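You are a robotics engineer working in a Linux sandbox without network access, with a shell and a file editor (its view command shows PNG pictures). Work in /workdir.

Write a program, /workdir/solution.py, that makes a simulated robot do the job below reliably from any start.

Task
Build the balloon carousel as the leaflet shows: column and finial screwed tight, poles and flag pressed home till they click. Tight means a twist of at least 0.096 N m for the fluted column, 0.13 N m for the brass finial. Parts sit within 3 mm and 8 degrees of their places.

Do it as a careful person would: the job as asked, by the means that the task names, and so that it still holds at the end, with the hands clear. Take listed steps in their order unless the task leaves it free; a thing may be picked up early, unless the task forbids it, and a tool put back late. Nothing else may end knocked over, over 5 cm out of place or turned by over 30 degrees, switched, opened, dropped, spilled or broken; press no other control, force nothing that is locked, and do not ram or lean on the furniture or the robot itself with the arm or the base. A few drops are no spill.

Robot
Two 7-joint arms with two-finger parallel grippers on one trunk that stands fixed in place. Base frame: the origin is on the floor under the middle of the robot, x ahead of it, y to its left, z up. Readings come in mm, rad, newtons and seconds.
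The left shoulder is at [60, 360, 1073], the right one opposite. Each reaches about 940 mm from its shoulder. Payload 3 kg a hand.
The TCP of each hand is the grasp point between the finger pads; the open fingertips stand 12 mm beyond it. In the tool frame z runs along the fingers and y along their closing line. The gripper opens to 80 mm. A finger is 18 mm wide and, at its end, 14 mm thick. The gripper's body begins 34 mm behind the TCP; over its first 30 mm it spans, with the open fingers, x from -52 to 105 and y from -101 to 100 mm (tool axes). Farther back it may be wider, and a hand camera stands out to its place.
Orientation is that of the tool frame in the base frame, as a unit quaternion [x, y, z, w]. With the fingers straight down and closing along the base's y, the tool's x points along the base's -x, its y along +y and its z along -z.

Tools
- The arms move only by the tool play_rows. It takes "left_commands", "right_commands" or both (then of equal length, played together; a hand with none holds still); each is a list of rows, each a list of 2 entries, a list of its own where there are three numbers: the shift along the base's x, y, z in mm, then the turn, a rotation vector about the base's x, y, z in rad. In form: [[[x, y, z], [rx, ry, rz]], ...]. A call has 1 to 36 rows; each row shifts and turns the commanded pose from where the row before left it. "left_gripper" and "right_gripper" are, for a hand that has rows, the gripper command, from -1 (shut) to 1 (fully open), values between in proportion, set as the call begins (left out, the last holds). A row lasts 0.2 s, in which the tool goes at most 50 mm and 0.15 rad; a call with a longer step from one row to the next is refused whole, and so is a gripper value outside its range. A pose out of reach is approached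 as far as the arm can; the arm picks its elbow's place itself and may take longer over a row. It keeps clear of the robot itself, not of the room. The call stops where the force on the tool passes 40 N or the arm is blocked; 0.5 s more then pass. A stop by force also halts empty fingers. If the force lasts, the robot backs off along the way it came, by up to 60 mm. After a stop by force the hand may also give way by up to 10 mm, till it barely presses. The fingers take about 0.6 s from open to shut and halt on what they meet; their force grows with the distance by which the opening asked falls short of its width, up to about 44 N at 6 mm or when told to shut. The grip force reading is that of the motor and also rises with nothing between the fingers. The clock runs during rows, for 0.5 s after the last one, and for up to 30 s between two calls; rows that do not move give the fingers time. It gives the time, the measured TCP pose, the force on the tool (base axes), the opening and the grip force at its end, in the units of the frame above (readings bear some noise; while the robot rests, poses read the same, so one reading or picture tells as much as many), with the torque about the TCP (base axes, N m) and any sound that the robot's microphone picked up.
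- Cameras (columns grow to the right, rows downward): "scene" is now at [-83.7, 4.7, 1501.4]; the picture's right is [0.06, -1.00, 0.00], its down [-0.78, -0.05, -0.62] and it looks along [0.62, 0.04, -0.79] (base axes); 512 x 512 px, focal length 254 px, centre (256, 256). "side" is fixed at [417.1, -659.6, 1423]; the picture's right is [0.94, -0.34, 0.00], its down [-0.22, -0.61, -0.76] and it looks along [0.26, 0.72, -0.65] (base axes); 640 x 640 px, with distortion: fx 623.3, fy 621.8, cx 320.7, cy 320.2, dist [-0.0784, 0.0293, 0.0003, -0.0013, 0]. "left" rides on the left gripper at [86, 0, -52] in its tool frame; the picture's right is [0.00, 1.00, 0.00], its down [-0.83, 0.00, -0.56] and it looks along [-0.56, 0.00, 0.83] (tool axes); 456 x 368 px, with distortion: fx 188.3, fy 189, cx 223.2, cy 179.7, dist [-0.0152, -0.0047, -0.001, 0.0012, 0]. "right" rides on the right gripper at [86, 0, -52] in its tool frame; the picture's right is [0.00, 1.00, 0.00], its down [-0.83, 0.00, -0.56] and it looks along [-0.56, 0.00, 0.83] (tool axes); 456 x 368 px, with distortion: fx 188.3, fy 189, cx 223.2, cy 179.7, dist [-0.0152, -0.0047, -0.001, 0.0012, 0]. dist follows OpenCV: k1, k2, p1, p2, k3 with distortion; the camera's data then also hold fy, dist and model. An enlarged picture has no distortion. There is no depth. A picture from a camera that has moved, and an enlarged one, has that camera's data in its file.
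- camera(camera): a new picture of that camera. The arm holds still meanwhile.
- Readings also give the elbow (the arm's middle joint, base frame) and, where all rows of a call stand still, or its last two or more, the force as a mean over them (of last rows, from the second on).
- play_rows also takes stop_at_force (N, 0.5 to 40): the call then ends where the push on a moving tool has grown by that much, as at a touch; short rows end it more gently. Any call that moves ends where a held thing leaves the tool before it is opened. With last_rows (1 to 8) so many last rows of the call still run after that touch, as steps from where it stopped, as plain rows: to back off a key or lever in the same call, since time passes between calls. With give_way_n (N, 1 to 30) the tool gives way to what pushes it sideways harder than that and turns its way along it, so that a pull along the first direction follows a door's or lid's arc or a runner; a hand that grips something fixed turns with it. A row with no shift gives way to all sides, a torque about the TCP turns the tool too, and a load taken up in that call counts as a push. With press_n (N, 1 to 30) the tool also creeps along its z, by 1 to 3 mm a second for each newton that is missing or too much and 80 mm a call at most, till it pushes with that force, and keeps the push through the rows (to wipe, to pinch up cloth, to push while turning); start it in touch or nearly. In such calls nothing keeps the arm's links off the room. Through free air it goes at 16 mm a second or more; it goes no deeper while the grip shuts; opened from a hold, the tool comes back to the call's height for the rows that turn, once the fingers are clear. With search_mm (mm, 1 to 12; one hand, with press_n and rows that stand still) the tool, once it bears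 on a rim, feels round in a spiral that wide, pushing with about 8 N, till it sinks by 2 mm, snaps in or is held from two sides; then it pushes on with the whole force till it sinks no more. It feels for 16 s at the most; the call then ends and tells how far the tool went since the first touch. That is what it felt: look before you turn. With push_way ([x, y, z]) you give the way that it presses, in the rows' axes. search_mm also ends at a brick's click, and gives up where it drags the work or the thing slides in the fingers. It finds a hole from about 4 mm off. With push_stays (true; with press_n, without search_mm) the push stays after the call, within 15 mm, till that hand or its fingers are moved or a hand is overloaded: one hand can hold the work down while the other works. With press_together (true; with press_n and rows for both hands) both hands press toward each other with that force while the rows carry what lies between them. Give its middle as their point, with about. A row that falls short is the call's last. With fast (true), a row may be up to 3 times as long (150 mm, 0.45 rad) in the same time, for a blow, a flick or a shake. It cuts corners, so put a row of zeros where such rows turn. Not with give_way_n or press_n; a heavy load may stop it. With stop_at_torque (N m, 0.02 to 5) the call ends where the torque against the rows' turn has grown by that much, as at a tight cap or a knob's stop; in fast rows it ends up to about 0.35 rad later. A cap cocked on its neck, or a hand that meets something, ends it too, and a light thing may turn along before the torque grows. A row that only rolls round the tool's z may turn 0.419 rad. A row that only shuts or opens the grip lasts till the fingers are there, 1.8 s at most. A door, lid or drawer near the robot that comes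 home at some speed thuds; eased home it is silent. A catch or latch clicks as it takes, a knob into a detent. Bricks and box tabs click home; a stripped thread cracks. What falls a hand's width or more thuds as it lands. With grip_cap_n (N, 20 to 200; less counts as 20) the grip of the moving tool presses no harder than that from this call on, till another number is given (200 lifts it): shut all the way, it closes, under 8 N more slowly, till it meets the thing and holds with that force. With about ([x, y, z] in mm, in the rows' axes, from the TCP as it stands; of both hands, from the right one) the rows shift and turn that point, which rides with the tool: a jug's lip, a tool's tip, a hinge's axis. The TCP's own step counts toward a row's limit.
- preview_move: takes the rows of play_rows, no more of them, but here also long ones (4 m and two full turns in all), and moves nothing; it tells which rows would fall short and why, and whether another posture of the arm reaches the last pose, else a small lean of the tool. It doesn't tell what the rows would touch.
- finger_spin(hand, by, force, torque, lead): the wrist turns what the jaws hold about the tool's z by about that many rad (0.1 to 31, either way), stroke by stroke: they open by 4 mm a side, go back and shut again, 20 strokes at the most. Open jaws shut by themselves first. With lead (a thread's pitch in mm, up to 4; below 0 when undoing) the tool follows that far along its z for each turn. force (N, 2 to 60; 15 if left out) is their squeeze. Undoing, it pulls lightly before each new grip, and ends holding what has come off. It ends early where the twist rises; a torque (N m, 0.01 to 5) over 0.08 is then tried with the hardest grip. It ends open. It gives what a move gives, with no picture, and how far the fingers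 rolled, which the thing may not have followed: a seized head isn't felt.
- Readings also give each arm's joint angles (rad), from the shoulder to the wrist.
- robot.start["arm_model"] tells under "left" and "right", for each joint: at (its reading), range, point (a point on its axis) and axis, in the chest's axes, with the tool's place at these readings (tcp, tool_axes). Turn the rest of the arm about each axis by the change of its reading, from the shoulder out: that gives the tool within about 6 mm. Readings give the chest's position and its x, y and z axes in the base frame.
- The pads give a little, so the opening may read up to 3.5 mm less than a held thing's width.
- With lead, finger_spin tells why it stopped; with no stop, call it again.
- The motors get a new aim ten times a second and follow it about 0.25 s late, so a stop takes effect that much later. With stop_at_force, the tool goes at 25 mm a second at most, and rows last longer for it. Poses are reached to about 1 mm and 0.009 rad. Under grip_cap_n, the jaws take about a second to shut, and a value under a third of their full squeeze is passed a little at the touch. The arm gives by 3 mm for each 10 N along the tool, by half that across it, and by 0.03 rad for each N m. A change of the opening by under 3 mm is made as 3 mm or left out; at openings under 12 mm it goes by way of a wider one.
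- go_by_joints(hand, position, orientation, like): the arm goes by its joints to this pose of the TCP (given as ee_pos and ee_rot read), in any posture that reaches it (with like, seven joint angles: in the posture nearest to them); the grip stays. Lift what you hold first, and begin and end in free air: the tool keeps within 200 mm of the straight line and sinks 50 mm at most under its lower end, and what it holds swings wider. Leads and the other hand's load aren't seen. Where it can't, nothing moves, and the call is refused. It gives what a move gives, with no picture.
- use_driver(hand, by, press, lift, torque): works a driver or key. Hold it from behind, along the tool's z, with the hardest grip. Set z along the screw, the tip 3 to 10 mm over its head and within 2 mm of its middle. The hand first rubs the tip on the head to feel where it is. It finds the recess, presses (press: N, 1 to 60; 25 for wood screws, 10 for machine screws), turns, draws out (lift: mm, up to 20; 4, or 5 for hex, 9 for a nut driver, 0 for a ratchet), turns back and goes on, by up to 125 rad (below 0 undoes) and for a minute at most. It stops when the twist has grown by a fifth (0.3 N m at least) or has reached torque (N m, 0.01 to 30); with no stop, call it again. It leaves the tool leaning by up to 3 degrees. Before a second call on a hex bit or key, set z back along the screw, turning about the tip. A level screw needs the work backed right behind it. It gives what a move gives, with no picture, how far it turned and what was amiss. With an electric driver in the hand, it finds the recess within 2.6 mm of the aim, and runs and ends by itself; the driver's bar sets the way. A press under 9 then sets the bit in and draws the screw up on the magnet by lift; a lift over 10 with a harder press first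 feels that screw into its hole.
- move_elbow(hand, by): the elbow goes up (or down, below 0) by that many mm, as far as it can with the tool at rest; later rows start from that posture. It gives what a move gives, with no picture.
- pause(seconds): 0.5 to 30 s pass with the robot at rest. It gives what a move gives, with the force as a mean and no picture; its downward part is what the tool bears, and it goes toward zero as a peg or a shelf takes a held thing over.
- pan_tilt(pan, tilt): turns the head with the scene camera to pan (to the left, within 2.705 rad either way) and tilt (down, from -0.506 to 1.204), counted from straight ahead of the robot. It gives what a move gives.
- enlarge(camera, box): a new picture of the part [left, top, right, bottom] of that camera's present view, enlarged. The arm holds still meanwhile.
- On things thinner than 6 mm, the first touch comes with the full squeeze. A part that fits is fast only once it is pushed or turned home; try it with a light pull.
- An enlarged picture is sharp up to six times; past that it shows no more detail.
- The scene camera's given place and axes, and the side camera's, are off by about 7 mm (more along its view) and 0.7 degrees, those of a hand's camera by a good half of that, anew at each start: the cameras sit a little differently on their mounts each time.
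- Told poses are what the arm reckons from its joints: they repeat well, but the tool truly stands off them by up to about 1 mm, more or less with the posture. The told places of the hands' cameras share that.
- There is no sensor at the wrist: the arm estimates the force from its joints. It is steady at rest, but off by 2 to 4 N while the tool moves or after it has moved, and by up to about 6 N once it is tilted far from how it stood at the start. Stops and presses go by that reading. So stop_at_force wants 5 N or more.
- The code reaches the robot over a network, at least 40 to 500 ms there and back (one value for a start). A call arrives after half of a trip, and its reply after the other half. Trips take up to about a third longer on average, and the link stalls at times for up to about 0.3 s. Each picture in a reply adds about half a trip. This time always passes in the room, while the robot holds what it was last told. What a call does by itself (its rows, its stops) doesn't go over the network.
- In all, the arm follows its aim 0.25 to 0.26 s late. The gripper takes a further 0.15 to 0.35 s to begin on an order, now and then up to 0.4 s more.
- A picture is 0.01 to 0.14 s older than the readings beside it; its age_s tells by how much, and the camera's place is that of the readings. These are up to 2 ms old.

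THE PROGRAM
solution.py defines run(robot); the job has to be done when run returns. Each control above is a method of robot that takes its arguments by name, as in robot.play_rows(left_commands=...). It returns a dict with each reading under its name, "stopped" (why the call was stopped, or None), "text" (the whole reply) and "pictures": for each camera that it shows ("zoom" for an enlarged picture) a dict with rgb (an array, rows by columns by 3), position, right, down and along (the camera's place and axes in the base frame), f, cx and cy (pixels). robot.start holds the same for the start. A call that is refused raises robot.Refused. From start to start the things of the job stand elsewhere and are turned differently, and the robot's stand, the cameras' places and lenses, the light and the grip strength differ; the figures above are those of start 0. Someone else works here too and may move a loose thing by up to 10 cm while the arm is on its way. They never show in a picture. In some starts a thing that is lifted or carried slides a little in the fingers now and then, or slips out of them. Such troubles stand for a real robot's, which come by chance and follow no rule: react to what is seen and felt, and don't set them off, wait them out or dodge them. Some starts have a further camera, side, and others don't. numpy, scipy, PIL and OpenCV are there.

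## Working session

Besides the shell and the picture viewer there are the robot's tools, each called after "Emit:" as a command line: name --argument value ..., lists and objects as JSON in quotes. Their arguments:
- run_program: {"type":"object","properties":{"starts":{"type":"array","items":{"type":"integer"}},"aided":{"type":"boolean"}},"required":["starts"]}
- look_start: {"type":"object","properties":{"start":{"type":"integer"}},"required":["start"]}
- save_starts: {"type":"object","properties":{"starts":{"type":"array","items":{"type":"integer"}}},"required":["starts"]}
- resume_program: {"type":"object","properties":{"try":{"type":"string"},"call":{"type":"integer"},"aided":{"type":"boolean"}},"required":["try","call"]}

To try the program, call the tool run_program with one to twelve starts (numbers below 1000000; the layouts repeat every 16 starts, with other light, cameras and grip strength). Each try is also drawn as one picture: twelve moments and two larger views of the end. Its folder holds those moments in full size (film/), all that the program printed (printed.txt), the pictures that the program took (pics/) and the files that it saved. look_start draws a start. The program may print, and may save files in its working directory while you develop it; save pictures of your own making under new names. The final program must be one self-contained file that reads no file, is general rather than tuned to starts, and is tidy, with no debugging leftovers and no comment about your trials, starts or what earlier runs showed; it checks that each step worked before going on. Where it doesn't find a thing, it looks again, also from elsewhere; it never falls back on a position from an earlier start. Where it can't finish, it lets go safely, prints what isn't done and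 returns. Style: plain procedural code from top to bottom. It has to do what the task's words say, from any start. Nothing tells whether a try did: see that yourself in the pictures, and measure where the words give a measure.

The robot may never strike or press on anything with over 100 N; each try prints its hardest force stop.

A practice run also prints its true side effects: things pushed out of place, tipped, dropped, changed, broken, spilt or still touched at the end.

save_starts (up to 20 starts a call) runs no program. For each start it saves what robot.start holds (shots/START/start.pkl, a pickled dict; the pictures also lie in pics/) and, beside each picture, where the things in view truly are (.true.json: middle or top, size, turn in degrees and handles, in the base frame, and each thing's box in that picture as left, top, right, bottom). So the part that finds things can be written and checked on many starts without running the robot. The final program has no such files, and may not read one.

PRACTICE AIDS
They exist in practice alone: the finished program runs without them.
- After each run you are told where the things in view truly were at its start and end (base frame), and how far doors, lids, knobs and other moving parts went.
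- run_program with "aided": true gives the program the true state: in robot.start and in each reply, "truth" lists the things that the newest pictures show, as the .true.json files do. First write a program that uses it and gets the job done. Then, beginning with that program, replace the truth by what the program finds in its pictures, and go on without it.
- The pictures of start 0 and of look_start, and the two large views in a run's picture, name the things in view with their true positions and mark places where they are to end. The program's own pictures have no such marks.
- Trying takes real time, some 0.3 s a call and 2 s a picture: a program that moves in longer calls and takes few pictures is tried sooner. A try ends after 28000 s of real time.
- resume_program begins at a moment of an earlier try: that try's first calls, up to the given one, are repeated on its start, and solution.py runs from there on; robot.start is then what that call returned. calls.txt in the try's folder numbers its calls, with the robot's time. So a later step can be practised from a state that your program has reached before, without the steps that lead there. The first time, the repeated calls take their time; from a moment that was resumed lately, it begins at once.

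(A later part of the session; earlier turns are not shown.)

```bash
cd /workdir; cat src/i_finish.py; sed -n 425,560p runs/053_start126/trace.txt | cut -c1-200
```

```text
# ---------------------------------------------------------------- making the parts fast

THREADS = dict(column=(1.25, 18.5, 0.096), finial=(1.0, 37.5, 0.13))  # pitch, turn that runs it down, twist asked for
STROKE, STROKES = 0.2, 12
UPRIGHT_GRIPS = dict(column=(105.3, 24.6), pole=(105, 5.8), finial=(14.5, 24.8), flag=(14.5, 13.9))


def come_down_on(robot, name, yaws=YAWS, swing=0.0):
    """Bring open jaws straight down round a fitted part, ready to turn by some angle; tells which hand it is."""
    height, width = UPRIGHT_GRIPS[kind_of(name)]
    hover, ways = length_of(kind_of(name)) - height + 26, []
    places, axes = np.tile(things[name][0] + height * UP, (len(yaws), 1)), about(2, yaws) @ FINGERS_DOWN
    for hand in HANDS:
        joints, costs = rank_descents(hand, (places, axes), hover, width + 13, [name, other(hand)])
        costs += (np.abs(joints[:, 6] - sense_of(hand) * swing / 2 - arms[hand]["range"][6].mean()) / 2) ** 4
        costs += np.linalg.norm(tool_pose(hand)[0] - places[0]) / 200 + whim(costs)
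        ways += [(costs[choice], hand, choice, joints[choice]) for choice in cheapest(costs, 3)]
    for _, hand, choice, joints in sorted(ways, key=lambda way: way[0]):
        take_turn(robot, hand)
        grip(robot, hand, width + 13)
        arrived = travel(robot, hand, joints)
        if arrived and not gauge(robot, hand, name):
            inspect(robot, hand, name)
            arrived = travel(robot, hand, joints)
        if arrived:
            tool = (np.r_[look_at_tip(robot, hand, name)[:2], things[name][0][2] + height], axes[choice])
            steer(robot, hand, raised(tool, hover))
            if lower(robot, hand, hover) > 3:
                raise Setback(f"the fingers met something over the {name}")
            steer(robot, hand, tool)
            return hand
    raise Setback(f"the hand does not get over the {name}")


def come_away(robot, hand, name):
    """Open the jaws round a fitted part, draw the hand up and look at the part."""
    height, width = UPRIGHT_GRIPS[kind_of(name)]
    grip(robot, hand, width + 13)
    lift(robot, hand, length_of(kind_of(name)) - height + 26)
    inspect(robot, hand, name)


def run_down(robot, hand, name):
    """Spin the part between the jaws down its thread till the twist rises."""
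    lead, turns, _ = THREADS[name]
    (place, axes), wrist, height, total = tool_pose(hand), joints_of(hand)[6], height_of(name), 0.0
    for _ in range(8):
        text = note(robot.finger_spin(hand=hand, by=13, force=20, torque=0.1, lead=lead))["text"]
        total += sum(map(float, re.findall(r"fingers rolled: *(-?[\d.]*\d)", text)))
        shift(robot, hand, np.zeros(3), sense_of(hand) * (joints_of(hand)[6] - wrist) * UP)
        sunk = min(total * lead / (2 * np.pi), height)
        set_seat(name, height - sunk)
        steer(robot, hand, (place - sunk * UP, axes))
        if "rose to the torque" in text or total > turns + 12:
            break


def tighten(robot, hand, name):
    """Turn the part on in short strokes with the hardest grip; tells a twist that it took in three of them.

    The twist is the drop of the torque's reading as the jaws open, which leaves out the arm's own friction.
    The jaws slip before a thread comes to harm.
    """
    twists, width = [0.0] * 3, UPRIGHT_GRIPS[name][1]
    for _ in range(STROKES):
        if grip(robot, hand, 0, grip_cap_n=200) < width - 5 or state["reading"]["stopped"]:
            break
        strained = shift(robot, hand, np.zeros(3), -STROKE * UP)[f"{hand}_ft_torque"][2]
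        grip(robot, hand, width + 8)
        twists = sorted([*twists, strained - state["reading"][f"{hand}_ft_torque"][2]])[1:]
        if twists[0] > 1.55 * THREADS[name][2]:
            break
    return twists[0]


def screw_tight(robot, name):
    """Screw a part down and tight, with some twist to spare."""
    twist = 0.0
    for spare in (1.3, 1.2, 1.1, 1.0):
        hand = come_down_on(robot, name, swing=-STROKE * STROKES)
        run_down(robot, hand, name)
        twist = max(twist, tighten(robot, hand, name))
        come_away(robot, hand, name)
        if height_of(name) > 2.2:
            inspect(robot, hand, name, from_here=False)
        if height_of(name) > 2.2:
            twist = 0.0
        if twist > spare * THREADS[name][2]:
            return
    raise Setback(f"the {name} does not get tight")


def press_home(robot, name):
    """Press a pole or the flag down till it clicks; the flag's pennant is first turned the way the leaflet shows."""
    def swing():
        return np.clip(wrap(pennant_heading() - heading(things[name][1])), -1.6, 1.6) if name == "flag" else 0.0

    presses = 0
    for _ in range(7):
        if state["clicked"] or (presses > 1 and height_of(name) < 1):
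            return
        yaws = heading(things[name][1]) + np.array([0, np.pi]) if name == "flag" else YAWS
        hand = come_down_on(robot, name, yaws, swing())
        grip(robot, hand, 0, grip_cap_n=200)
        angle, before = swing(), tool_pose(hand)[1]
        shift(robot, hand, np.zeros(3), angle * UP)
        set_seat(name, height_of(name), tool_pose(hand)[1] @ before.T @ things[name][1])
        if abs(angle) < 0.3:
            press(robot, hand)
            presses += 1
        come_away(robot, hand, name)
    if not state["clicked"]:
        raise Setback(f"the {name} does not click")


# ---------------------------------------------------------------- the job

STEPS = ("column", *POLES, *BALLOONS, "canopy", "finial", "flag")
PATIENCE = 10  # how often one step may go wrong; a search that finds nothing counts thrice


def fit_part(robot, name):
    """Do one step of the leaflet, from wherever it was left."""
    kind = kind_of(name)
    if name in seats:
        hand = "left" if things[name][0][1] > 0 else "right"
        take_turn(robot, hand)
    else:
        if not load:
            fetch(robot, name)
        hand = load["hand"]
        put_on(robot, name)
    inspect(robot, hand, name)
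    if kind in THREADS:
        screw_tight(robot, name)
    elif kind in ("pole", "flag"):
        press_home(robot, name)
    set_seat(name, 0)


def back_off(robot):
    """Get the hands up from the work. A part is put back if it is held out of turn or has failed to go on twice."""
    note(robot.pause(seconds=1))
    if load:
        grip(robot, load["hand"], 0)
        load["failures"] += 1
    if load.get("name") == "base":
        load.clear()
    still_held()
    for hand in HANDS:
        if tool_pose(hand)[0][2] - state["table"] < 260:
            if not holds(hand):
                grip(robot, hand, min(80, opening_of(hand) + 13))
            shift(robot, hand, 45 * UP, step=10)
    if still_held() and (load["failures"] > 1 or load["name"] != state["step"]):
        put_back(robot)


def finish(robot):
    """Put back what is still held and draw both arms back."""
    if still_held():
        put_back(robot)
    for hand in HANDS:
        park(robot, hand)


def run(robot):
    begin(robot)
    todo, attempt, failures = list(STEPS), 0, 0
    while todo and failures < PATIENCE:
        try:
            if attempt:
                back_off(robot)
            take_stock(robot, attempt)
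            if not seats and not load:
                bring_base_near(robot)
                clear_the_way(robot)
            while todo:
                state["step"] = todo[0]
                fit_part(robot, todo[0])
                todo.pop(0)
                failures, state["doubt"] = 0, 0.0
        except Exception as trouble:
            print(f"Looking again: {trouble}.")
            attempt, failures = attempt + 1, failures + (3 if isinstance(trouble, Missing) else 1)
            state["doubt"] += 0.7
    for step in (back_off, finish) if todo else (finish,):
        try:
            step(robot)
        except Exception as trouble:
            print(f"While drawing back: {trouble}.")
    print("Not done: " + ", ".join(todo) if todo else "The carousel is built.")
   705  512   look_at_load   -> None <[-2.2 -0.1 37.7] h132 t179.7><[648.   60.2 916.6] h-79 t0.2>
   705  513     base_turn [1] 0.60  -> 0.26 
   705  513     fit [1] base <[648.5  60.7 719.7] h101 t0.0> [1] [6] riders=[4] -> (<[648.5  60.7 719.5] h101 t0.1>,0.77) 
   705  513     fit [1] base <[648.5  60.7 719.7] h116 t0.0> [1] [6] riders=[4] -> (<[648.5  60.7 719.5] h114 t0.1>,0.65) 
   705  513    look_at_base left  -> True <[648.5  60.7 719.5] h101 t0.0>
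   705  513   look_at_seat [  0.   0. 134.]  -> [648.47  60.68 853.54] 
   714  517   lower left 52.94 6  -> 3.34 z [648.   60.7 893.1] F [-0.3, -0.7, 4.4] op 23.3 clicked False
   717  519  put_on canopy  -> None 
   717  520     base_turn [1] 0.60  -> 0.00 
   717  520     fit [1] canopy <[648.5  62.1 855.6] h-79 t0.0> [1] [6] riders=[0] -> (<[648.3  61.8 854.5] h-79 t0.0>,0.63) 
   717  520    look_at_base left  -> True <[648.3  61.8 718.6] h101 t0.0>
   717  521    fit [1] canopy <[648.4  61.8 854. ] h-79 t0.0> [1] [6] pivot=0 -> (<[648.2  61.5 853.6] h-79 t0.1>,0.72) 
   717  521   gauge left canopy  -> True 
   717  521  inspect left canopy  -> None <[  0.    0.  134.9] h-180 t0.0>
   717  521 fit_part canopy  -> None 
   717  521  pick_up finial {..}  -> False {}
   717  521   pick_up finial {..} [-0.8 -0.4  0.   0.4  0.8]  -> False {}
   717  521  shift_aside finial  -> False 
   733  528   lower left 52.41  -> 3.81 z [797.8 430.2 733.2] F [-0.2, 1.1, -0.5] op 0.0 clicked False
   739  532  push_out finial  -> True 
   751  539   locate [2] finial  -> 2.95 <[877.6 426.2 719.3] h49 t0.0>
   751  539  look_closely finial  -> None 
   754  542   locate [1] finial  -> 0.74 <[877.6 426.  720.1] h49 t0.0>
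   763  547   lower left 48.58  -> -0.32 z [877.4 426.7 736.3] F [0.3, 0.9, -1.0] op 38.0 clicked False
   764  548  pick_up finial {..}  -> True left w 23.4 slant -23 <[ 6.6  0.  15.1] h143 t157.0>
   771  552   carry {..}  -> 21 
   771  553    fit_load {..} False  -> (<[649.5  62.2 914.9] h57 t0.6>,0.88) 
   771  553    fit_load {..} True  -> (<[649.2  62.1 915. ] h57 t0.9>,0.88) 
   771  553   look_at_load   -> None <[ 1.8  0.3 14.4] h143 t156.7><[652.2  62.9 918. ] h57 t0.6>
   771  554     base_turn [1] 0.60  -> 0.06 
   771  554     fit [1] canopy <[648.7  61.8 853.7] h-79 t0.0> [1] [6] riders=[0] -> (<[648.8  61.9 853.8] h-79 t0.0>,0.75) 
   771  554     fit [1] canopy <[648.7  61.8 853.7] h-75 t0.0> [1] [6] riders=[0] -> (<[648.8  61.9 853.8] h-79 t0.0>,0.75) 
   771  554    look_at_base left  -> True <[648.8  61.9 719.8] h101 t0.0>
   771  555     fit [1] column <[648.8  60.9 761.8] h11 t0.0> [1] [6] reaches=(1.50,1,0.60,0.40) -> (<[648.6  60.8 761.9] h11 t0.0>,0.76) 
   771  555    look_at_tip left column  -> [648.63  60.8  900.91] 
   771  555   look_at_seat [  0.   0. 172.]  -> [648.63  60.8  891.82] 
   776  560    fit_load {..} False  -> (<[645.5  60.2 912.7] h57 t0.5>,0.88) 
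   776  560    fit_load {..} True  -> (<[645.5  60.2 912.7] h57 t0.5>,0.88) 
   776  560   look_at_load   -> None <[ 1.8  0.2 14.4] h143 t156.7><[648.4  60.9 915.7] h57 t0.5>
   776  561     base_turn [1] 0.60  -> 0.04 
   776  561     fit [1] canopy <[648.4  61.9 853.7] h-79 t0.0> [1] [6] riders=[0] -> (<[648.6  61.9 853.7] h-79 t0.0>,0.74) 
   776  561     fit [1] canopy <[648.4  61.9 853.7] h-77 t0.0> [1] [6] riders=[0] -> (<[648.6  62.  853.7] h-79 t0.0>,0.74) 
   776  561    look_at_base left  -> True <[648.6  61.9 719.7] h101 t0.0>
   776  562     fit [1] column <[648.4  60.8 761.7] h11 t0.0> [1] [6] reaches=(1.50,1,0.60,0.40) -> (<[648.5  60.6 761.8] h11 t0.0>,0.74) 
   776  562    look_at_tip left column  -> [648.47  60.58 900.78] 
   776  562   look_at_seat [  0.   0. 172.]  -> [648.47  60.58 891.67] 
   780  565   lower left 14.91 6  -> 13.51 z [644.9  58.7 917.6] F [-0.2, 1.4, 0.1] op 23.4 clicked False
   781  567    fit_load {..} False  -> (<[645.7  59.7 913.3] h57 t0.4>,0.89) 
   781  567    fit_load {..} True  -> (<[645.7  59.7 913.3] h57 t0.4>,0.89) 
   781  567   look_at_load   -> None <[ 1.7  0.2 14.4] h143 t156.8><[648.4  60.6 916.3] h57 t0.4>
   781  568     base_turn [1] 0.60  -> 0.04 
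   781  568     fit [1] canopy <[648.6  61.9 853.7] h-79 t0.0> [1] [6] riders=[0] -> (<[648.7  61.8 853.7] h-79 t0.0>,0.75) 
   781  568     fit [1] canopy <[648.6  61.9 853.7] h-76 t0.0> [1] [6] riders=[0] -> (<[648.7  61.8 853.7] h-79 t0.0>,0.74) 
   781  568    look_at_base left  -> True <[648.7  61.8 719.7] h101 t0.0>
   781  569     fit [1] column <[649.   60.8 761.7] h11 t0.0> [1] [6] reaches=(1.50,1,0.60,0.40) -> (<[648.7  60.7 761.8] h11 t0.0>,0.72) 
   781  569    look_at_tip left column  -> [648.73  60.65 900.76] 
   781  569   look_at_seat [  0.   0. 172.]  -> [648.73  60.65 891.7 ] 
   788  575   lower left 14.62 6  -> 13.22 z [644.9  58.4 917.4] F [0.7, 0.7, 0.3] op 23.4 clicked False
   789  577    fit_load {..} False  -> (<[645.6  59.6 913.1] h57 t0.6>,0.88) 
   789  577    fit_load {..} True  -> (<[645.6  59.6 913.1] h57 t0.6>,0.88) 
   789  577   look_at_load   -> None <[ 1.7  0.2 14.4] h143 t156.8><[648.4  60.3 916.2] h57 t0.6>
   789  578     base_turn [1] 0.60  -> 0.02 
   789  578     fit [1] canopy <[648.7  61.8 853.7] h-79 t0.0> [1] [6] riders=[0] -> (<[648.6  61.8 853.7] h-79 t0.0>,0.75) 
   789  578    look_at_base left  -> True <[648.6  61.8 719.7] h101 t0.0>
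   789  579     fit [1] column <[648.5  60.7 761.7] h11 t0.0> [1] [6] reaches=(1.50,1,0.60,0.40) -> (<[648.6  60.4 761.9] h11 t0.0>,0.73) 
   789  579    look_at_tip left column  -> [648.6   60.44 900.87] 
   789  579   look_at_seat [  0.   0. 172.]  -> [648.6   60.44 891.74] 
   794  583   lower left 15.13 6  -> 13.43 z [646.7  59.3 917.6] F [1.0, 1.0, -0.4] op 23.4 clicked False
   795  585    fit_load {..} False  -> (<[647.4  60.2 913.6] h57 t0.4>,0.90) 
   795  585    fit_load {..} True  -> (<[647.4  60.2 913.6] h57 t0.4>,0.90) 
   795  585   look_at_load   -> None <[ 1.7  0.2 14.5] h143 t156.8><[650.3  60.7 916.6] h57 t0.4>
   795  586     base_turn [1] 0.60  -> 0.00 
   795  586     fit [1] canopy <[648.6  61.8 853.7] h-79 t0.0> [1] [6] riders=[0] -> (<[648.6  62.  853.8] h-79 t0.0>,0.75) 
   795  586    look_at_base left  -> True <[648.6  62.  719.8] h101 t0.0>
   795  587     fit [1] column <[648.6  61.  761.8] h11 t0.0> [1] [6] reaches=(1.50,1,0.60,0.40) -> (<[648.8  60.6 761.9] h11 t0.0>,0.74) 
   795  587    look_at_tip left column  -> [648.76  60.61 900.93] 
   795  587   look_at_seat [  0.   0. 172.]  -> [648.76  60.61 891.82] 
   802  593   lower left 13.63 6  -> 13.23 z [643.1  58.1 917.5] F [1.5, 0.6, -0.3] op 23.4 clicked False
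   803  595    fit_load {..} False  -> (<[643.8  59.5 913. ] h56 t0.5>,0.89) 
   803  595    fit_load {..} True  -> (<[643.8  59.5 913. ] h56 t0.5>,0.89) 
   803  595   look_at_load   -> None <[ 1.8  0.2 14.4] h143 t156.8><[646.6  60.4 916.3] h56 t0.5>
   803  596     base_turn [1] 0.60  -> 0.08 
   803  596     fit [1] canopy <[648.6  62.  853.7] h-79 t0.0> [1] [6] riders=[0] -> (<[648.7  61.9 853.6] h-79 t0.0>,0.75) 
   803  596     fit [1] canopy <[648.6  62.  853.7] h-74 t0.0> [1] [6] riders=[0] -> (<[648.7  61.9 853.6] h-79 t0.0>,0.75) 
   803  596    look_at_base left  -> True <[648.7  61.9 719.6] h101 t0.0>
   803  597     fit [1] column <[648.8  60.7 761.6] h11 t0.0> [1] [6] reaches=(1.50,1,0.60,0.40) -> (<[648.6  60.5 761.7] h11 t0.0>,0.74) 
   803  597    look_at_tip left column  -> [648.56  60.53 900.71] 
   803  597   look_at_seat [  0.   0. 172.]  -> [648.56  60.53 891.58] 
   810  603   lower left 14.45 6  -> 10.65 z [648.9  60.3 914.7] F [1.1, 0.4, 0.1] op 23.4 clicked False
   811  605    fit_load {..} False  -> (<[648.   61.5 913.2] h56 t0.3>,0.88) 
   811  605    fit_load {..} True  -> (<[648.   61.5 913.2] h56 t0.3>,0.88) 
   811  605   look_at_load   -> None <[ 1.7  0.3 14.5] h144 t157.1><[651.   62.4 915.5] h56 t0.4>
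   811  606     base_turn [1] 0.60  -> 0.00 
   811  606     fit [1] canopy <[646.2  63.  853.7] h-79 t0.0> [1] [6] riders=[0] -> (<[646.2  63.1 853.8] h-79 t0.0>,0.75) 
   811  606    look_at_base left  -> True <[646.3  63.1 719.8] h101 t0.0>
   811  607     fit [1] column <[646.1  62.7 761.8] h11 t0.0> [1] [6] reaches=(1.50,1,0.60,0.40) -> (<[646.2  62.4 761.9] h11 t0.0>,0.72) 
   811  607    look_at_tip left column  -> [646.16  62.41 900.94] 
   811  607   look_at_seat [  0.   0. 172.]  -> [646.16  62.41 891.8 ] 
   816  612    fit_load {..} False  -> (<[643.4  61.5 913.5] h56 t1.3>,0.89) 
   816  612    fit_load {..} True  -> (<[643.4  61.5 913.5] h56 t1.3>,0.89) 
   816  612   look_at_load   -> None <[ 1.7  0.1 14.5] h143 t157.3><[646.3  62.  916.7] h56 t1.3>
   816  613     base_turn [1] 0.60  -> 0.02 
   816  613     fit [1] canopy <[646.3  63.5 853.7] h-79 t0.0> [1] [6] riders=[0] -> (<[646.2  63.4 853.6] h-79 t0.0>,0.76) 
   816  613    look_at_base left  -> True <[646.2  63.4 719.6] h101 t0.0>
   816  614     fit [1] column <[646.4  63.1 761.6] h11 t0.0> [1] [6] reaches=(1.50,1,0.60,0.40) -> (<[646.2  62.8 761.7] h11 t0.0>,0.75) 
   816  614    look_at_tip left column  -> [646.2   62.78 900.71] 
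   816  614   look_at_seat [  0.   0. 172.]  -> [646.2   62.78 891.59] 
   823  620   lower left 14.99 6  -> 13.49 z [641.7  62.2 917.6] F [0.7, -0.5, 0.1] op 23.4 clicked False
   824  622    fit_load {..} False  -> (<[642.7  64.1 913.3] h56 t0.8>,0.88) 
   824  622    fit_load {..} True  -> (<[642.7  64.1 913.3] h56 t0.8>,0.88) 
   824  622   look_at_load   -> None <[ 1.6  0.1 14.5] h143 t157.3><[645.9  64.6 916.3] h56 t0.8>
   824  623     base_turn [1] 0.60  -> 0.08 
   824  623     fit [1] canopy <[646.2  63.4 853.7] h-79 t0.0> [1] [6] riders=[0] -> (<[646.1  63.3 853.8] h-79 t0.0>,0.76) 
   824  623     fit [1] canopy <[646.2  63.4 853.7] h-74 t0.0> [1] [6] riders=[0] -> (<[646.1  63.3 853.8] h-79 t0.0>,0.75) 
   824  623    look_at_base left  -> True <[646.1  63.3 719.8] h101 t0.0>
   824  624     fit [1] column <[646.4  62.6 761.8] h11 t0.0> [1] [6] reaches=(1.50,1,0.60,0.40) -> (<[646.3  62.6 761.9] h11 t0.0>,0.77) 
   824  624    look_at_tip left column  -> [646.29  62.64 900.9 ] 
   824  624   look_at_seat [  0.   0. 172.]  -> [646.29  62.64 891.81] 
   831  630   lower left 13.76 6  -> 13.26 z [642.7  60.1 917.6] F [1.3, 0.9, 0.2] op 23.4 clicked False
   832  632    fit_load {..} False  -> (<[643.5  60.8 913.7] h56 t0.7>,0.89) 
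   832  632    fit_load {..} True  -> (<[643.5  60.8 913.7] h56 t0.7>,0.89) 
   832  632   look_at_load   -> None <[ 1.6  0.1 14.5] h143 t157.3><[646.4  61.6 916.9] h56 t0.7>
   832  633     base_turn [1] 0.60  -> 0.00 
   832  633     fit [1] canopy <[646.1  63.3 853.7] h-79 t0.0> [1] [6] riders=[0] -> (<[646.4  63.2 853.7] h-79 t0.0>,0.75) 
   832  633    look_at_base left  -> True <[646.4  63.2 719.7] h101 t0.0>
   832  634     fit [1] column <[646.5  62.9 761.7] h11 t0.0> [1] [6] reaches=(1.50,1,0.60,0.40) -> (<[646.5  62.5 761.8] h11 t0.0>,0.74) 
   832  634    look_at_tip left column  -> [646.44  62.51 900.78] 
   832  634   look_at_seat [  0.   0. 172.]  -> [646.44  62.51 891.69] 
   839  640   lower left 14.50 6  -> 13.20 z [639.5  59.6 917.4] F [-0.1, 0.9, -0.2] op 23.4 clicked False
   840  641  put_on finial  -> ! 
   840  641 fit_part finial  -> ! 
>>>>>> Looking again: the finial does not go in.
   844  644 back_off   -> None 
   856  658   base_turn [1] 3.14  -> -0.04 
   856  658  find_base [8]  -> None 
   856  658 take_stock 2  -> None 
```

```bash
cd /workdir; sed -n 164,439p src/g_take.py
```

```text
def look_closely(robot, name):
    """Measure a loose part from two sides."""
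    middle = things[name][0] + things[name][1][:, 2] * length_of(kind_of(name)) / 2
    hand, views = "left" if middle[1] > 0 else "right", []
    take_turn(robot, hand)
    for bearing, lean in ((-0.8, 0.55), (0.6, 0.35)):
        if aim_camera(robot, hand, middle, 200, bearing * np.sign(middle[1]), lean, name):
            views.append(snap_part(robot, hand, name, things[name], 25))
    if views:
        locate(views, name)


def pick_up(robot, name, goals, skews=(0,)):
    """Take a part, in a way that suits its goals, without lifting it yet; tells whether there is such a way."""
    for _ in range(4):
        plan = plan_grasp(name, goals, skews)
        if not plan:
            return False
        hand, before = plan["hand"], stance(things[name])
        take_turn(robot, hand)
        grip(robot, hand, plan["opening"])
        if not travel(robot, hand, plan["joints"]):
            state["doubt"] += 1
        elif locate([snap_part(robot, hand, name, things[name], 14)], name) < 6 and stance(things[name]) == before:
            break
    else:
        return False
    ways = grasps(name, skews)
    tool, height = tuple(part[plan["choice"]] for part in ways["tool"]), ways["height"][plan["choice"]]
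    descend(robot, hand, name, tool, ways["hover"], 0 if before == STANDING else 5)
    width = grip(robot, hand, 0, grip_cap_n=SQUEEZE.get(kind_of(name), 200))
    if state["reading"]["stopped"] or not max(1.2, ways["width"] - 6) < width < ways["width"] + 5:
        state["lost_at"] = things[name][0]
        raise Setback(f"the fingers missed the {name}")
    place, axes = compose(invert(tool_pose(hand)), things[name])
    grasped = place + axes[:, 2] * height
    if abs(slant_of((place, axes))) < 0.1:  # the pads' grooves set it straight
        axes = about(2, heading(axes)) @ np.diag([1.0, -1.0, -1.0])
        grasped[0] = 0
    load.update(name=name, hand=hand, pose=(grasped * [1, 0, 1] - axes[:, 2] * height, axes), width=width,
                height=height, opening=ways["opening"], hover=ways["hover"], origin=things[name], failures=0)
    if name != "base":
        del things[name]
    return True


def load_pose():
    return compose(tool_pose(load["hand"]), load["pose"])


def still_held():
    """Whether a part is still between the jaws; if it has gone, its last place is noted."""
    if load and opening_of(load["hand"]) < max(0.9, load["width"] - 4.5):
        state["lost_at"] = load_pose()[0]
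        load.clear()
    return bool(load)


def check_load():
    name = load["name"]
    if not still_held():
        raise Setback(f"the {name} slipped out of the fingers")


def hangs_straight():
    return abs(slant_of(load["pose"])) < 0.03


def fit_load(view, swung):
    """The pose at which a view best shows the held part, which may have slid or swung; and how sure that is."""
    name, kind, frame = load["name"], kind_of(load["name"]), view["tool"][1]
    reach, swings = (25, np.arange(-4, 5) * 0.08) if swung else (10, [0])
    skews, give = (swings, 0.1) if kind == "balloon" else ([0], 0.03)  # only a round thing sits askew between the pads
    if hangs_straight() and not swung:
        ways, spread = frame.T[1:] * [[0.15], [1]], [0.4, 0.5, 3, 0.02, 0.03, 0.05]
    else:
        ways, spread = (frame @ CAMERA_AXES).T[:2] * [[0.3], [0.6]], [2, 0.5, 2, give, 0.1, give]
    turns = turn(grid(swings, skews) @ [LEVEL[1], np.cross(LEVEL[1], load["pose"][1][:, 2])])
    poses = [compose(view["tool"], compose((np.zeros(3), axes), load["pose"])) for axes in turns]
    moved = sorted((slide([view], kind, pose, [name], ways, reach) for pose in poses), key=surety)[-3:]
    kept = (poses[len(poses) // 2], [*spread[:4], 0.025, spread[5]])  # a swing toward the camera hardly shows
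    found = [fit([view], kind, pose, [name], leeway, frame, load["height"], (3, 2.5, 2, 1.5, 1, 0.6, 0.4))
             for pose, leeway in (kept, *((pose, spread) for pose, _ in moved))]
    return max((found[0][0], found[0][1] + 0.02), *found[1:], key=surety)


def look_at_load(robot):
    """Measure how the part sits in the fingers."""
    for margin, enough in ((10, 0.48), (25, 0.33)):
        check_load()
        view = snap_part(robot, load["hand"], load["name"], load_pose(), margin)
        pose, sure = fit_load(view, False)
        if sure < 0.66 or not hangs_straight():
            pose, sure = max((pose, sure + 0.08), fit_load(view, True), key=surety)
        if sure > enough:
            load["pose"] = compose(invert(view["tool"]), pose)
            return
        grip(robot, load["hand"], 0)
    check_load()
    raise Setback(f"the {load['name']} does not sit well in the fingers")


def carry(robot, goals):
    """Bring the held part over the handiest of its goals; tells which that is, or None if none can be reached."""
    joints, costs = rank_goals(load["hand"], load["pose"], load["opening"], goals, [])
    costs += whim(costs)
    choice = next((choice for choice in cheapest(costs, 8) if travel(robot, load["hand"], joints[choice])), None)
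    check_load()
    return choice


def release(robot):
    """Open the jaws and draw the hand up and away."""
    hand, opening, hover = load["hand"], load["opening"], load["hover"]
    load.clear()
    grip(robot, hand, opening)
    lift(robot, hand, hover)


def free_spots(around, reach, room, skip):
    """Places on the bare table round a point, and what it costs that they have less room than wished."""
    spots = np.r_[around[:2], state["table"]] + grid(*[np.arange(-reach, reach + 1, 10)] * 2, [0])
    taken = (state["heights"] > 0) | (MAP_X[:, None] < state["front"]) | (MAP_X[:, None] > state["back"] - 40)
    edge = on_map(ndimage.distance_transform_edt(~taken & (MAP_Y < state["wall"] - 60)) * CELL, spots)
    balls = known_balls(skip)
    gap = (cdist(spots[:, :2], balls[:, :2]) - balls[:, 3]).min(1)
    return spots, np.minimum(edge, gap), np.maximum(room - gap, 0) / 15


def far_apart(spots, costs, count, distance):
    """The cheapest few spots that lie some way from each other."""
    picks = []
    for choice in cheapest(costs, 600):
        if len(picks) < count and all(np.linalg.norm(spots[choice] - spots[pick]) > distance for pick in picks):
            picks.append(choice)
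    return picks


def spare_goals(name, pose):
    """Free places near the robot where a part can be laid as it lies, with its top toward the robot."""
    kind, wish = kind_of(name), np.array([630, 0.6 * pose[0][1], state["table"]])
    spots, gap, costs = free_spots(wish, 200, 130, [name])
    need = 20 + max(length_of(kind) / 2, radius_of(kind))
    costs += np.linalg.norm(spots - wish, axis=1) / 80 + np.maximum(need - gap, 0)
    for place in state["laid"].get(name, ()):  # it would not be moved again if it had lain well there
        costs += 4 * (np.linalg.norm((spots - place)[:, :2], axis=1) < 70)
    spot, swing = grid(far_apart(spots, costs, 4, 50), YAWS[::2]).T
    spot, axes = spot.astype(int), about(2, swing) @ pose[1]
    places = spots[spot] - axes[:, :, 2] * [1, 1, 0] * length_of(kind) / 2
    places[:, 2] += pose[0][2] - lowest(kind, pose) + 5
    return dict(poses=(places, axes), hover=30, costs=costs[spot] + 4 * axes[:, 0, 2])


def lay_down(robot, *choices):
    """Put the held part down at the first set of goals that can be reached, or else where it is."""
    name = load["name"]
    for goals in choices:
        if carry(robot, goals) is not None:
            break
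    lower(robot, load["hand"], lowest(kind_of(name), load_pose()) - state["table"] + 1, 6)
    things[name] = load_pose()
    state["lost_at"] = things[name][0] + things[name][1][:, 2] * length_of(kind_of(name)) / 2
    state["laid"].setdefault(name, []).append(state["lost_at"])
    release(robot)


def put_back(robot):
    """Put the held part where it came from, or else on a free place."""
    place, axes = raised(load["origin"], 4)
    origin = dict(poses=(place[None], axes[None]), hover=25, costs=0)
    lay_down(robot, origin, spare_goals(load["name"], load["origin"]))


def pushed(name, point, way, end):
    """Where a part comes to lie when a point of it is pushed some way; pushed by an end, it swings round the other."""
    foot, axes = things[name]
    lever = point - foot - (end < 0) * length_of(kind_of(name)) * axes[:, 2]
    swing = about(2, abs(end) * np.arctan2(np.cross(lever, way)[2], lever @ (lever + way)))
    return point + way + swing @ (foot - point), swing @ axes


def jaws_fit(name, pose):
    """Whether there is room for a hand to take a part that lies at a pose."""
    ways = grasps(name, (0,), pose)
    return hand_gap("left", ways["tool"], ways["opening"], ["right", name]).max() > 3


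def push_ways(name, end):
    """The point at which to push a whole part (end 0), its foot (-1) or its top (1); free ways for it, and costs."""
    kind = kind_of(name)
    balls, follow = balls_at(kind, things[name]), 1 + end * (2 * BALLS[kind][:, 2] / length_of(kind) - 1)
    weights = balls[:, 3] ** 3 * follow ** 8
    point, follow = np.average(balls[:, :3], 0, weights), follow / np.average(follow, 0, weights)
    spots, gap, _ = free_spots(point, 70, 0, [name])
    ways = (spots - point) * [1, 1, 0]
    moves, lengths = np.pad(ways, [(0, 0), (0, 1)])[:, None] * follow[:, None], np.linalg.norm(ways, axis=1)
    others = obstacles("left", point, 220, [name, "right"])
    room = [ball_gap(balls + share * moves, others) for share in np.arange(9) / 8]
    usable = (np.min(room, 0) > min(room[0][0] - 1.5, 3)) & (lengths > 25) & (lengths < 76)
    usable &= (spots[:, 0] > min(state["front"] + 30, point[0])) & (on_map(state["heights"], spots) == 0)
    if end:
        usable &= np.abs(ways @ things[name][1][:, 2]) < 0.6 * lengths
    costs = np.maximum(45 - gap, 0) / 5 + np.maximum(110 - gap, 0) / 20 + np.maximum(50 - room[-1], 0) / 5
    costs += np.linalg.norm(spots[:, :2] - [630, 0.6 * point[1]], axis=1) / 80
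    hemmed = [not jaws_fit(name, pushed(name, point, way, end)) for way in ways[usable]]
    return point, ways[usable], costs[usable] + 6 * np.array(hemmed) + abs(end)


def plan_pushes(name, point, ways, costs):
    """Poses of shut fingers from which to push a part one of some ways; those ways, the fingers' strokes, costs."""
    balls, dice, count = balls_at(kind_of(name), things[name]), state["dice"], 6000
    picks = dice.integers(len(ways), size=count)
    skew, aside, pitch = dice.uniform([-0.5, -9, -1], [0.5, 9, 1], (count, 3)).T
    ways, ahead = ways[picks], unit(ways[picks])
    yaw = np.arctan2(ahead[:, 1], ahead[:, 0]) + skew + dice.integers(4, size=count) * np.pi / 2
    axes = about(2, yaw) @ about(1, pitch) @ FINGERS_DOWN
    places = point - (length_of(kind_of(name)) + 40) * ahead + aside[:, None] * np.cross(UP, ahead) - 12 * axes[..., 2]
    places[:, 2] = floor_of(name) + SKIM + tip_depth(pitch)
    for _ in range(8):
        places += (box_gap((places, axes), 0, balls)[:, None] - PUSH_START) * ahead
    glance = box_gap((places + PUSH_START * ahead, axes), 0, balls)  # what is left of the gap where it is met aslant
    costs = costs[picks] + np.where(glance < 1.7, glance, np.inf) + 2 * np.abs(skew) + np.abs(aside) / 4 + np.abs(pitch)
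    for share in np.arange(9) / 8:
        good = np.flatnonzero(np.isfinite(costs))
        if len(good):
            tool = (places[good] + share * (ways + PUSH_START * ahead)[good], axes[good])
            costs[good[hand_gap("left", tool, 0, ["right", name]) < 3]] = np.inf
    picks = cheapest(costs, 1200)
    return (places[picks], axes[picks]), ways[picks], (ways + PUSH_START * ahead)[picks], costs[picks]


def plan_rolls(name, point, ways, costs):
    """Poses of shut fingers just over a part, from which to roll it a little along one of some ways; as for pushes."""
    balls = balls_at(kind_of(name), things[name])
    tops = balls[:, 2] + balls[:, 3]
    crest = balls[np.argmax(tops - 0.2 * np.linalg.norm(balls[:, :3] - point, axis=1)), :3]
    picks, skew, pitch = grid(cheapest(costs, 12), YAWS, np.arange(-3, 4) * 0.15).T
    ahead = unit(ways[picks.astype(int)])
    axes = about(2, np.arctan2(ahead[:, 1], ahead[:, 0]) + skew) @ about(1, pitch) @ FINGERS_DOWN
    places = crest - ROLL / 2 * ahead - 12 * axes[..., 2]
    places[:, 2] = tops.max() + 2.5 + tip_depth(pitch)
    return (places, axes), ROLL * ahead, 2 * ROLL * ahead, costs[picks.astype(int)] + 4 + 5 * np.abs(pitch)


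def rank_pushes(name, end, hover):
    """The best few ways for either hand to push a part or one of its ends, or to roll it."""
    (point, *choices), plans = push_ways(name, end), []
    lying = tilt(things[name][1]) > 1
    for rolls in (False, True)[:1 + (lying and not end)] if len(choices[0]) else ():
        (places, axes), ways, strokes, costs = (plan_rolls if rolls else plan_pushes)(name, point, *choices)
        for hand in HANDS if len(ways) else ():
            joints, start = rank_descents(hand, (places, axes), hover, 0, [other(hand)])
            total = costs + start + rank_descents(hand, (places + strokes, axes), hover, 0, [other(hand), name])[1]
            plans += [dict(cost=total[i], hand=hand, joints=joints[i], tool=(places[i], axes[i]), stroke=strokes[i],
                           rolls=rolls, after=pushed(name, point, ways[i], end)) for i in cheapest(total, 3)]
    return plans


def push_out(robot, name):
    """Push or roll a part that the jaws don't get round out into the open; tells whether there is a way to."""
    long, hover = length_of(kind_of(name)) > 100 and tilt(things[name][1]) > 1, grasps(name, (0,))["hover"]
    plans = [plan for end in ((0, -1, 1) if long else (0,)) for plan in rank_pushes(name, end, hover)]
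    for plan in sorted(plans, key=lambda plan: plan["cost"]):
        hand, manner = plan["hand"], dict(step=2, press_n=6) if plan["rolls"] else dict(step=5, stop_at_force=14)
        take_turn(robot, hand)
        grip(robot, hand, 0)
        if travel(robot, hand, plan["joints"]):
            descend(robot, hand, name, plan["tool"], hover, 0 if plan["rolls"] else 5)
            if not shift(robot, hand, plan["stroke"], **manner)["stopped"]:
                things[name] = plan["after"]
            shift(robot, hand, 5 * (UP if plan["rolls"] else -unit(plan["stroke"])))
            lift(robot, hand, hover)
            return True
    return False
```

```bash
cd /workdir; cat src/f_look.py; sed -n 1,117p src/g_take.py
```

```text
# ---------------------------------------------------------------- looking

# the hand, its place, and how far to the left (in pixels) its pictures are aimed
VIEWPOINTS = (("right", (580, -300, 1080), 0), ("right", (620, -110, 1080), -20),
              ("left", (600, 170, 1080), 55), ("left", (620, 20, 1080), 25))
ZOOM_HEIGHT = 373 / 456


def enlarge(robot, hand, centre, half):
    """An enlarged view from a hand's camera, of a box given by its middle and half its width."""
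    frame = np.array(state["lens"][hand]["rgb"].shape[1::-1])
    half = np.minimum(np.array([half, half * ZOOM_HEIGHT]), frame / 2)
    centre = np.clip(centre, half, frame - half)
    reply = listen(robot.enlarge(camera=hand, box=[int(edge) for edge in (*(centre - half), *(centre + half))]))
    return make_view(hand, reply["pictures"]["zoom"], opening_of(hand))


def snap(robot, hand, points, margin):
    """An enlarged view that shows some points with a margin round them."""
    lens = state["lens"][hand]
    wide = dict(hand=hand, told=compose(tool_pose(hand), (CAMERA_AT, CAMERA_AXES)), f=lens["f"],
                centre=np.array([lens["cx"], lens["cy"]]))
    pixels, depth = project(wide, points)
    margin = margin * lens["f"] / depth[:, None]
    low, high = (pixels - margin).min(0), (pixels + margin).max(0)
    return enlarge(robot, hand, (low + high) / 2, max(34, *((high - low) / [2.2, 2.2 * ZOOM_HEIGHT])))


def snap_part(robot, hand, name, pose, margin):
    balls = balls_at(kind_of(name), pose)
    return snap(robot, hand, balls[:, :3], balls[:, 3:] + margin)


def aim_camera(robot, hand, point, distance, bearing, lean, name=None):
    """Point a hand's camera at a place or a part, from about the given tool heading and lean of the view."""
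    off = grid(np.arange(-5, 6) * 0.25, [-0.4, -0.2, 0, 0.2, 0.4], [0, 35, 80])
    axes = about(2, bearing + off[:, 0]) @ about(1, CAMERA_LEAN - lean - off[:, 1]) @ FINGERS_DOWN
    eyes = point - (axes @ CAMERA_AXES[:, 2]) * (distance + off[:, 2:])
    costs = np.abs(off) @ [2, 2, 0.015] + 4 * hidden(eyes, point, {name})
    return reach_one(robot, hand, (eyes - axes @ CAMERA_AT, axes), costs)


def survey(robot, attempt):
    """Pictures of the whole table from four places, which differ from one attempt to the next."""
    views = []
    for hand, place, aside in VIEWPOINTS:
        if not holds(hand):
            take_turn(robot, hand)
            grip(robot, hand, 80)
            steps = (np.arange(3) + attempt) % 3
            places = place + np.outer(steps, [20, -35 * np.sign(place[1]), 0])
            if reach_one(robot, hand, (places, np.tile(FINGERS_DOWN, (3, 1, 1))), np.arange(3)):
                middle = state["lens"][hand]["cx"] + aside
                views += [enlarge(robot, hand, (middle + off, row), 70) for row in (110, 205) for off in (-66, 66)]
    return views


def scan(robot, place, bearing):
    """Pictures of the table round a place, from close by."""
    hand = "left" if place[1] > 0 else "right"
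    take_turn(robot, hand)
    if not aim_camera(robot, hand, place, 320, bearing, 0.4):
        return []
    middle = np.array([state["lens"][hand]["cx"], state["lens"][hand]["cy"]])
    return [enlarge(robot, hand, middle + tile, 62) for tile in grid([-58, 58], [-52, 40])]


def circle_base(robot):
    """Pictures of the base from several sides, by both hands."""
    views = []
    for hand, side in (("left", 1), ("right", -1)):
        take_turn(robot, hand)
        for bearing, lean in ((0.9, 0.6), (-0.3, 0.85), (-1.4, 0.5), (-2.6, 0.45), (-3.3, 0.1)):
            if aim_camera(robot, hand, things["base"][0] + 40 * UP, 240, side * bearing, lean, "base"):
                views.append(snap_part(robot, hand, "base", things["base"], 16))
    return views


def find_base(views):
    """Find the base anew; of headings that look alike it is given the one nearest to the last."""
    last = things.get("base")
    pose, sure = settle_pose(views, "base", last) if last else (None, 0.0)
    if sure < 0.45:
        for name in seats:
            del things[name]
        heights = np.arange(640, 860, 15) if not state["table"] else [state["table"] + BASE_TOP]
        pose, sure = search(views, "base", grid(np.arange(500, 950, 8), np.arange(-400, 450, 8), heights))
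    if last:
        set_base(last)
    if sure < 0.25:
        raise Setback("the base is not to be seen")
    set_base(fit_carousel(views_of(views, pose[0]), pose[0], np.pi)[0] if last else pose)


def settle_in(robot, attempt):
    """Learn the room and the hands' cameras, and find the base. Returns pictures of the whole table."""
    views = survey(robot, attempt)
    state["white"] = {hand: balance_white([view for view in views if view["hand"] == hand]) for hand in HANDS}
    things.clear()
    state["table"] = 0.0
    find_base(views)
    state["table"] = things["base"][0][2]
    map_room(views)
    state["heights"] = np.full(state["heights"].shape, 160.0)
    around = circle_base(robot)
    bases = {hand: calibrate(around + views, hand) for hand in HANDS}
    state["levels"] = {hand: base[0][2] for hand, base in bases.items()}
    set_base(((bases["left"][0] + bases["right"][0]) / 2, bases["left"][1]))
    state["table"] = things["base"][0][2]
    map_room(views)
    return views


def shows_in_place(views, name):
    """Whether the pictures bear out that a part is where it is thought to be."""
    mark_sight(views, name)
    pose, sure = fit(views_of(views, things[name][0]), kind_of(name), things[name], [name], [1, 1, 1, 0.01, 0.01, 0.1])
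    return sure * min(1.0, float(colour_score(views, name, pose))) > 0.3


def order_poles():
    """The poles are alike, so those that still stand go on first and leave room round one that has fallen."""
    poles = sorted((things.pop(name) for name in POLES if name in things and name not in seats), key=stance)
    things.update(zip([name for name in POLES if name not in seats], poles))


def take_stock(robot, attempt):
    """Find the base and the loose parts afresh; those that don't show well are sought from closer by."""
    if state["levels"]:
        views = survey(robot, attempt)
        find_base(views)
    else:
        views = settle_in(robot, attempt)
    if load:
        return
    doubted = state.pop("doubted", None)
    if doubted and not shows_in_place(views, doubted):
        del seats[doubted]
    loose = [name for name in SEARCH_ORDER if name not in seats]
    for name in loose:
        things.pop(name, None)
    places = grid([620, 820], np.linspace(-380, state["wall"] - 120, 4))
    if "lost_at" in state:
        lost_at = state.pop("lost_at")[:2]
        places = [lost_at, lost_at, *places[np.argsort(np.linalg.norm(places - lost_at, axis=1))]]
    places, hinted = list(places), set()
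    for count in range(12):
        map_table(views)
        for name in [name for name in loose if name not in things]:
            pose, sure = search(views, name, spots_for(name))
            if sure > max(0.46 - 0.015 * count, 0.35):
                things[name] = pose
            elif sure > 0.28 and name not in hinted:
                hinted.add(name)
                places.insert(0, pose[0][:2])
        if all(name in things for name in loose) or not places:
            break
        views += scan(robot, np.r_[places.pop(0), state["table"]], (attempt + count) % 3 * 1.3 - 1.3)
    map_table(views)
    order_poles()


def begin(robot):
    """Forget all, and take the room to be tight until it has been seen."""
    for record in (state, things, seats, load):
        record.clear()
    note(robot.start)
    read_arms(robot.start)
    blank = np.zeros((len(MAP_X), len(MAP_Y)))
    balls = arm_balls("left", joints_of("left")[None])[0]
    state.update(offset={hand: np.zeros(6) for hand in HANDS}, lens=robot.start["pictures"], table=0.0, levels={},
                 boards=blank, around_boards=blank, heights=blank, back=np.full(len(MAP_Y), MAP_X[-1]),
                 sheet=np.zeros((0, 4)), rims=np.zeros((0, 4)), wall=(balls[:, 1] + balls[:, 3]).max() + 10,
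                 dice=np.random.default_rng(0), doubt=0.0, clicked=False, step=None, laid={})


# ---------------------------------------------------------------- planning how to take a part

# the height at which the jaws take a part, its width there, and the height that the fingertips have to stay over
GRIPS = dict(base=(48, 8, 43.5), column=(115, 5.4, 104), pole=(110, 5.8, 31), balloon=(35, 30.4, 2),
             canopy=(32, 23.8, 27.5), finial=(8, 24.8, 2), flag=(12, 13.9, 2))
FALLEN_GRIPS = dict(column=((85, 55, 25), 23.6), pole=((108, 80, 45), 5.8))
SKIM = 1.6  # how close to the table the fingertips come
PUSH_START = 4.5  # how far from a part the fingers come down to push it
ROLL = 13.0  # how far a part rolls under a fingertip
SQUEEZE = dict(balloon=25)
PITCHES = np.arange(-4, 5) * 0.2
YAWS = np.arange(24) * np.pi / 12


def floor_of(name):
    """The height of a part's lowest point, or of what it rests on if that seems higher."""
    return lowest(kind_of(name), things[name]) - min(drop_of(name, things[name]), 0)


def tip_depth(pitch):
    """How far under the TCP the fingertips are."""
    return 12 * np.cos(pitch) + 9 * np.abs(np.sin(pitch))


def grasps(name, skews, pose=None):
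    """Poses of the tool from which a part can be taken with level jaws, and what goes with them."""
    kind, (place, axes) = kind_of(name), pose or things[name]
    (*heights, width, clearance), yaws, pitches = GRIPS[kind], YAWS, PITCHES
    if stance((place, axes)) != STANDING:
        (heights, width), clearance = FALLEN_GRIPS.get(kind, (heights, width)), SKIM
    elif kind == "flag":
        yaws, pitches = heading(axes) + np.array([0, np.pi]), [0]
    if stance((place, axes)) == FALLEN:
        yaws = np.arctan2(axes[1, 2], axes[0, 2]) + grid([0, np.pi], skews).sum(1)
    yaw, pitch, height = grid(yaws, pitches, heights).T
    points = place + np.outer(height, axes[:, 2])
    points[:, 2] = np.maximum(points[:, 2], floor_of(name) + clearance + tip_depth(pitch))
    top = balls_at(kind, (place, axes)) @ [0, 0, 1, 1]
    return dict(tool=(points, about(2, yaw) @ about(1, pitch) @ FINGERS_DOWN), height=height, width=width,
                opening=width + 13, hover=max(38, top.max() - points[:, 2].min() + 33))


def among_pegs(tool, opening):
    """For many poses of the tool, whether a fingertip is down where the pegs of a board may stand."""
    tips = place_points(tool, grid([-9, 9], np.array([-1, 1]) * (opening / 2 + 12), [12]))
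    return ((on_map(state["boards"], tips) > 0) & (tips[..., 2] < state["table"] + PEG_TOP)).any(-1)


def slant_of(held):
    """The angle between a held part's axis and the fingers; zero if it hangs straight from them."""
    return np.arctan2(held[1][..., 0, 2], -held[1][..., 2, 2])


def sight_costs(tool, width, points):
    """For many poses of the tool, the cost of a poor view of the carousel and of a point on it."""
    top = top_piece()[0]
    eyes = compose(tool, (CAMERA_AT, CAMERA_AXES))[0]
    rim = (things[top][0] + key_of(top) + ring(62, 0, 16) - tool[0][:, None]) @ tool[1]
    seen = (rim - CAMERA_AT) @ CAMERA_AXES
    shown = (np.abs(seen[..., :2]) < seen[..., 2:] * [1.1, 0.9]).all(-1)
    if top == "base":  # unlike the canopy, it has few lines to go by besides its rim
        shown &= ~behind_fingers((np.zeros(3), LEVEL), width, CAMERA_AT, rim)
    shown, steep = shown.mean(-1), unit(eyes - points)[:, 2] > 0.96
    return np.where(shown < 0.3, np.inf, 2 * (1 - shown) + 1.5 * hidden(eyes, points, {top}) + steep)


def rank_goals(hand, held, opening, goals, skip):
    """For a part held in some way, the posture from which to lower it to each of its goals, and its cost."""
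    tool = compose(goals["poses"], invert(held))
    joints, costs = rank_descents(hand, tool, goals["hover"], opening, skip)
    if "entries" in goals:
        costs += sight_costs(raised(tool, goals["hover"][:, None]), opening - 13, goals["entries"])
    return joints, costs + goals["costs"]


def plan_grasp(name, goals, skews):
    """The hand, the grasp and the posture that best suit both taking a part and bringing it to one of its goals."""
    ways = grasps(name, skews)
    held = compose(invert(ways["tool"]), things[name])
    slants = slant_of(held).round(1)
    best, upright = dict(cost=np.inf), "entries" in goals or name == "base"
    for hand in HANDS:
        joints, costs = rank_descents(hand, ways["tool"], ways["hover"], ways["opening"], [other(hand)])
        costs += whim(costs) + 6 * np.abs(held[1][:, 1, 2]) + 1.5 * among_pegs(ways["tool"], ways["opening"])
        if upright:
            costs += np.where(np.abs(slants) < 1.65, 2 * np.abs(slants) + (slants != 0), np.inf)
        elif stance(things[name]) == HEADLONG:  # leaning far to one side, the hand can turn it far to the other
            costs += 5 * np.abs(slants)
        tried = []
        for choice in cheapest(costs, 99):
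            hold = (slants[choice], ways["height"][choice]) if upright else choice
            if costs[choice] < best["cost"] and hold not in tried and len(tried) < 16:
                tried.append(hold)
                one = (held[0][choice], held[1][choice])
                cost = costs[choice] + rank_goals(hand, one, ways["opening"], goals, [other(hand), name])[1].min()
                if cost < best["cost"]:
                    best = dict(cost=cost, hand=hand, choice=choice, joints=joints[choice], opening=ways["opening"])
    return best if np.isfinite(best["cost"]) else None


# ---------------------------------------------------------------- taking a part

def steer(robot, hand, tool, point=np.zeros(3)):
    """Move the tool to a pose, and true up the place of a point that rides with it."""
    aim = tool[0] + tool[1] @ point
    reply = move(robot, hand, tool, step=10)
    for _ in range(3):
        miss = aim - place_points(tool_pose(hand), point[None])[0]
        if reply["stopped"] or np.linalg.norm(miss * [1, 1, 0.4]) < 0.35:
            break
        reply = shift(robot, hand, miss)
    if reply["stopped"]:
        raise Setback(reply["stopped"])
```

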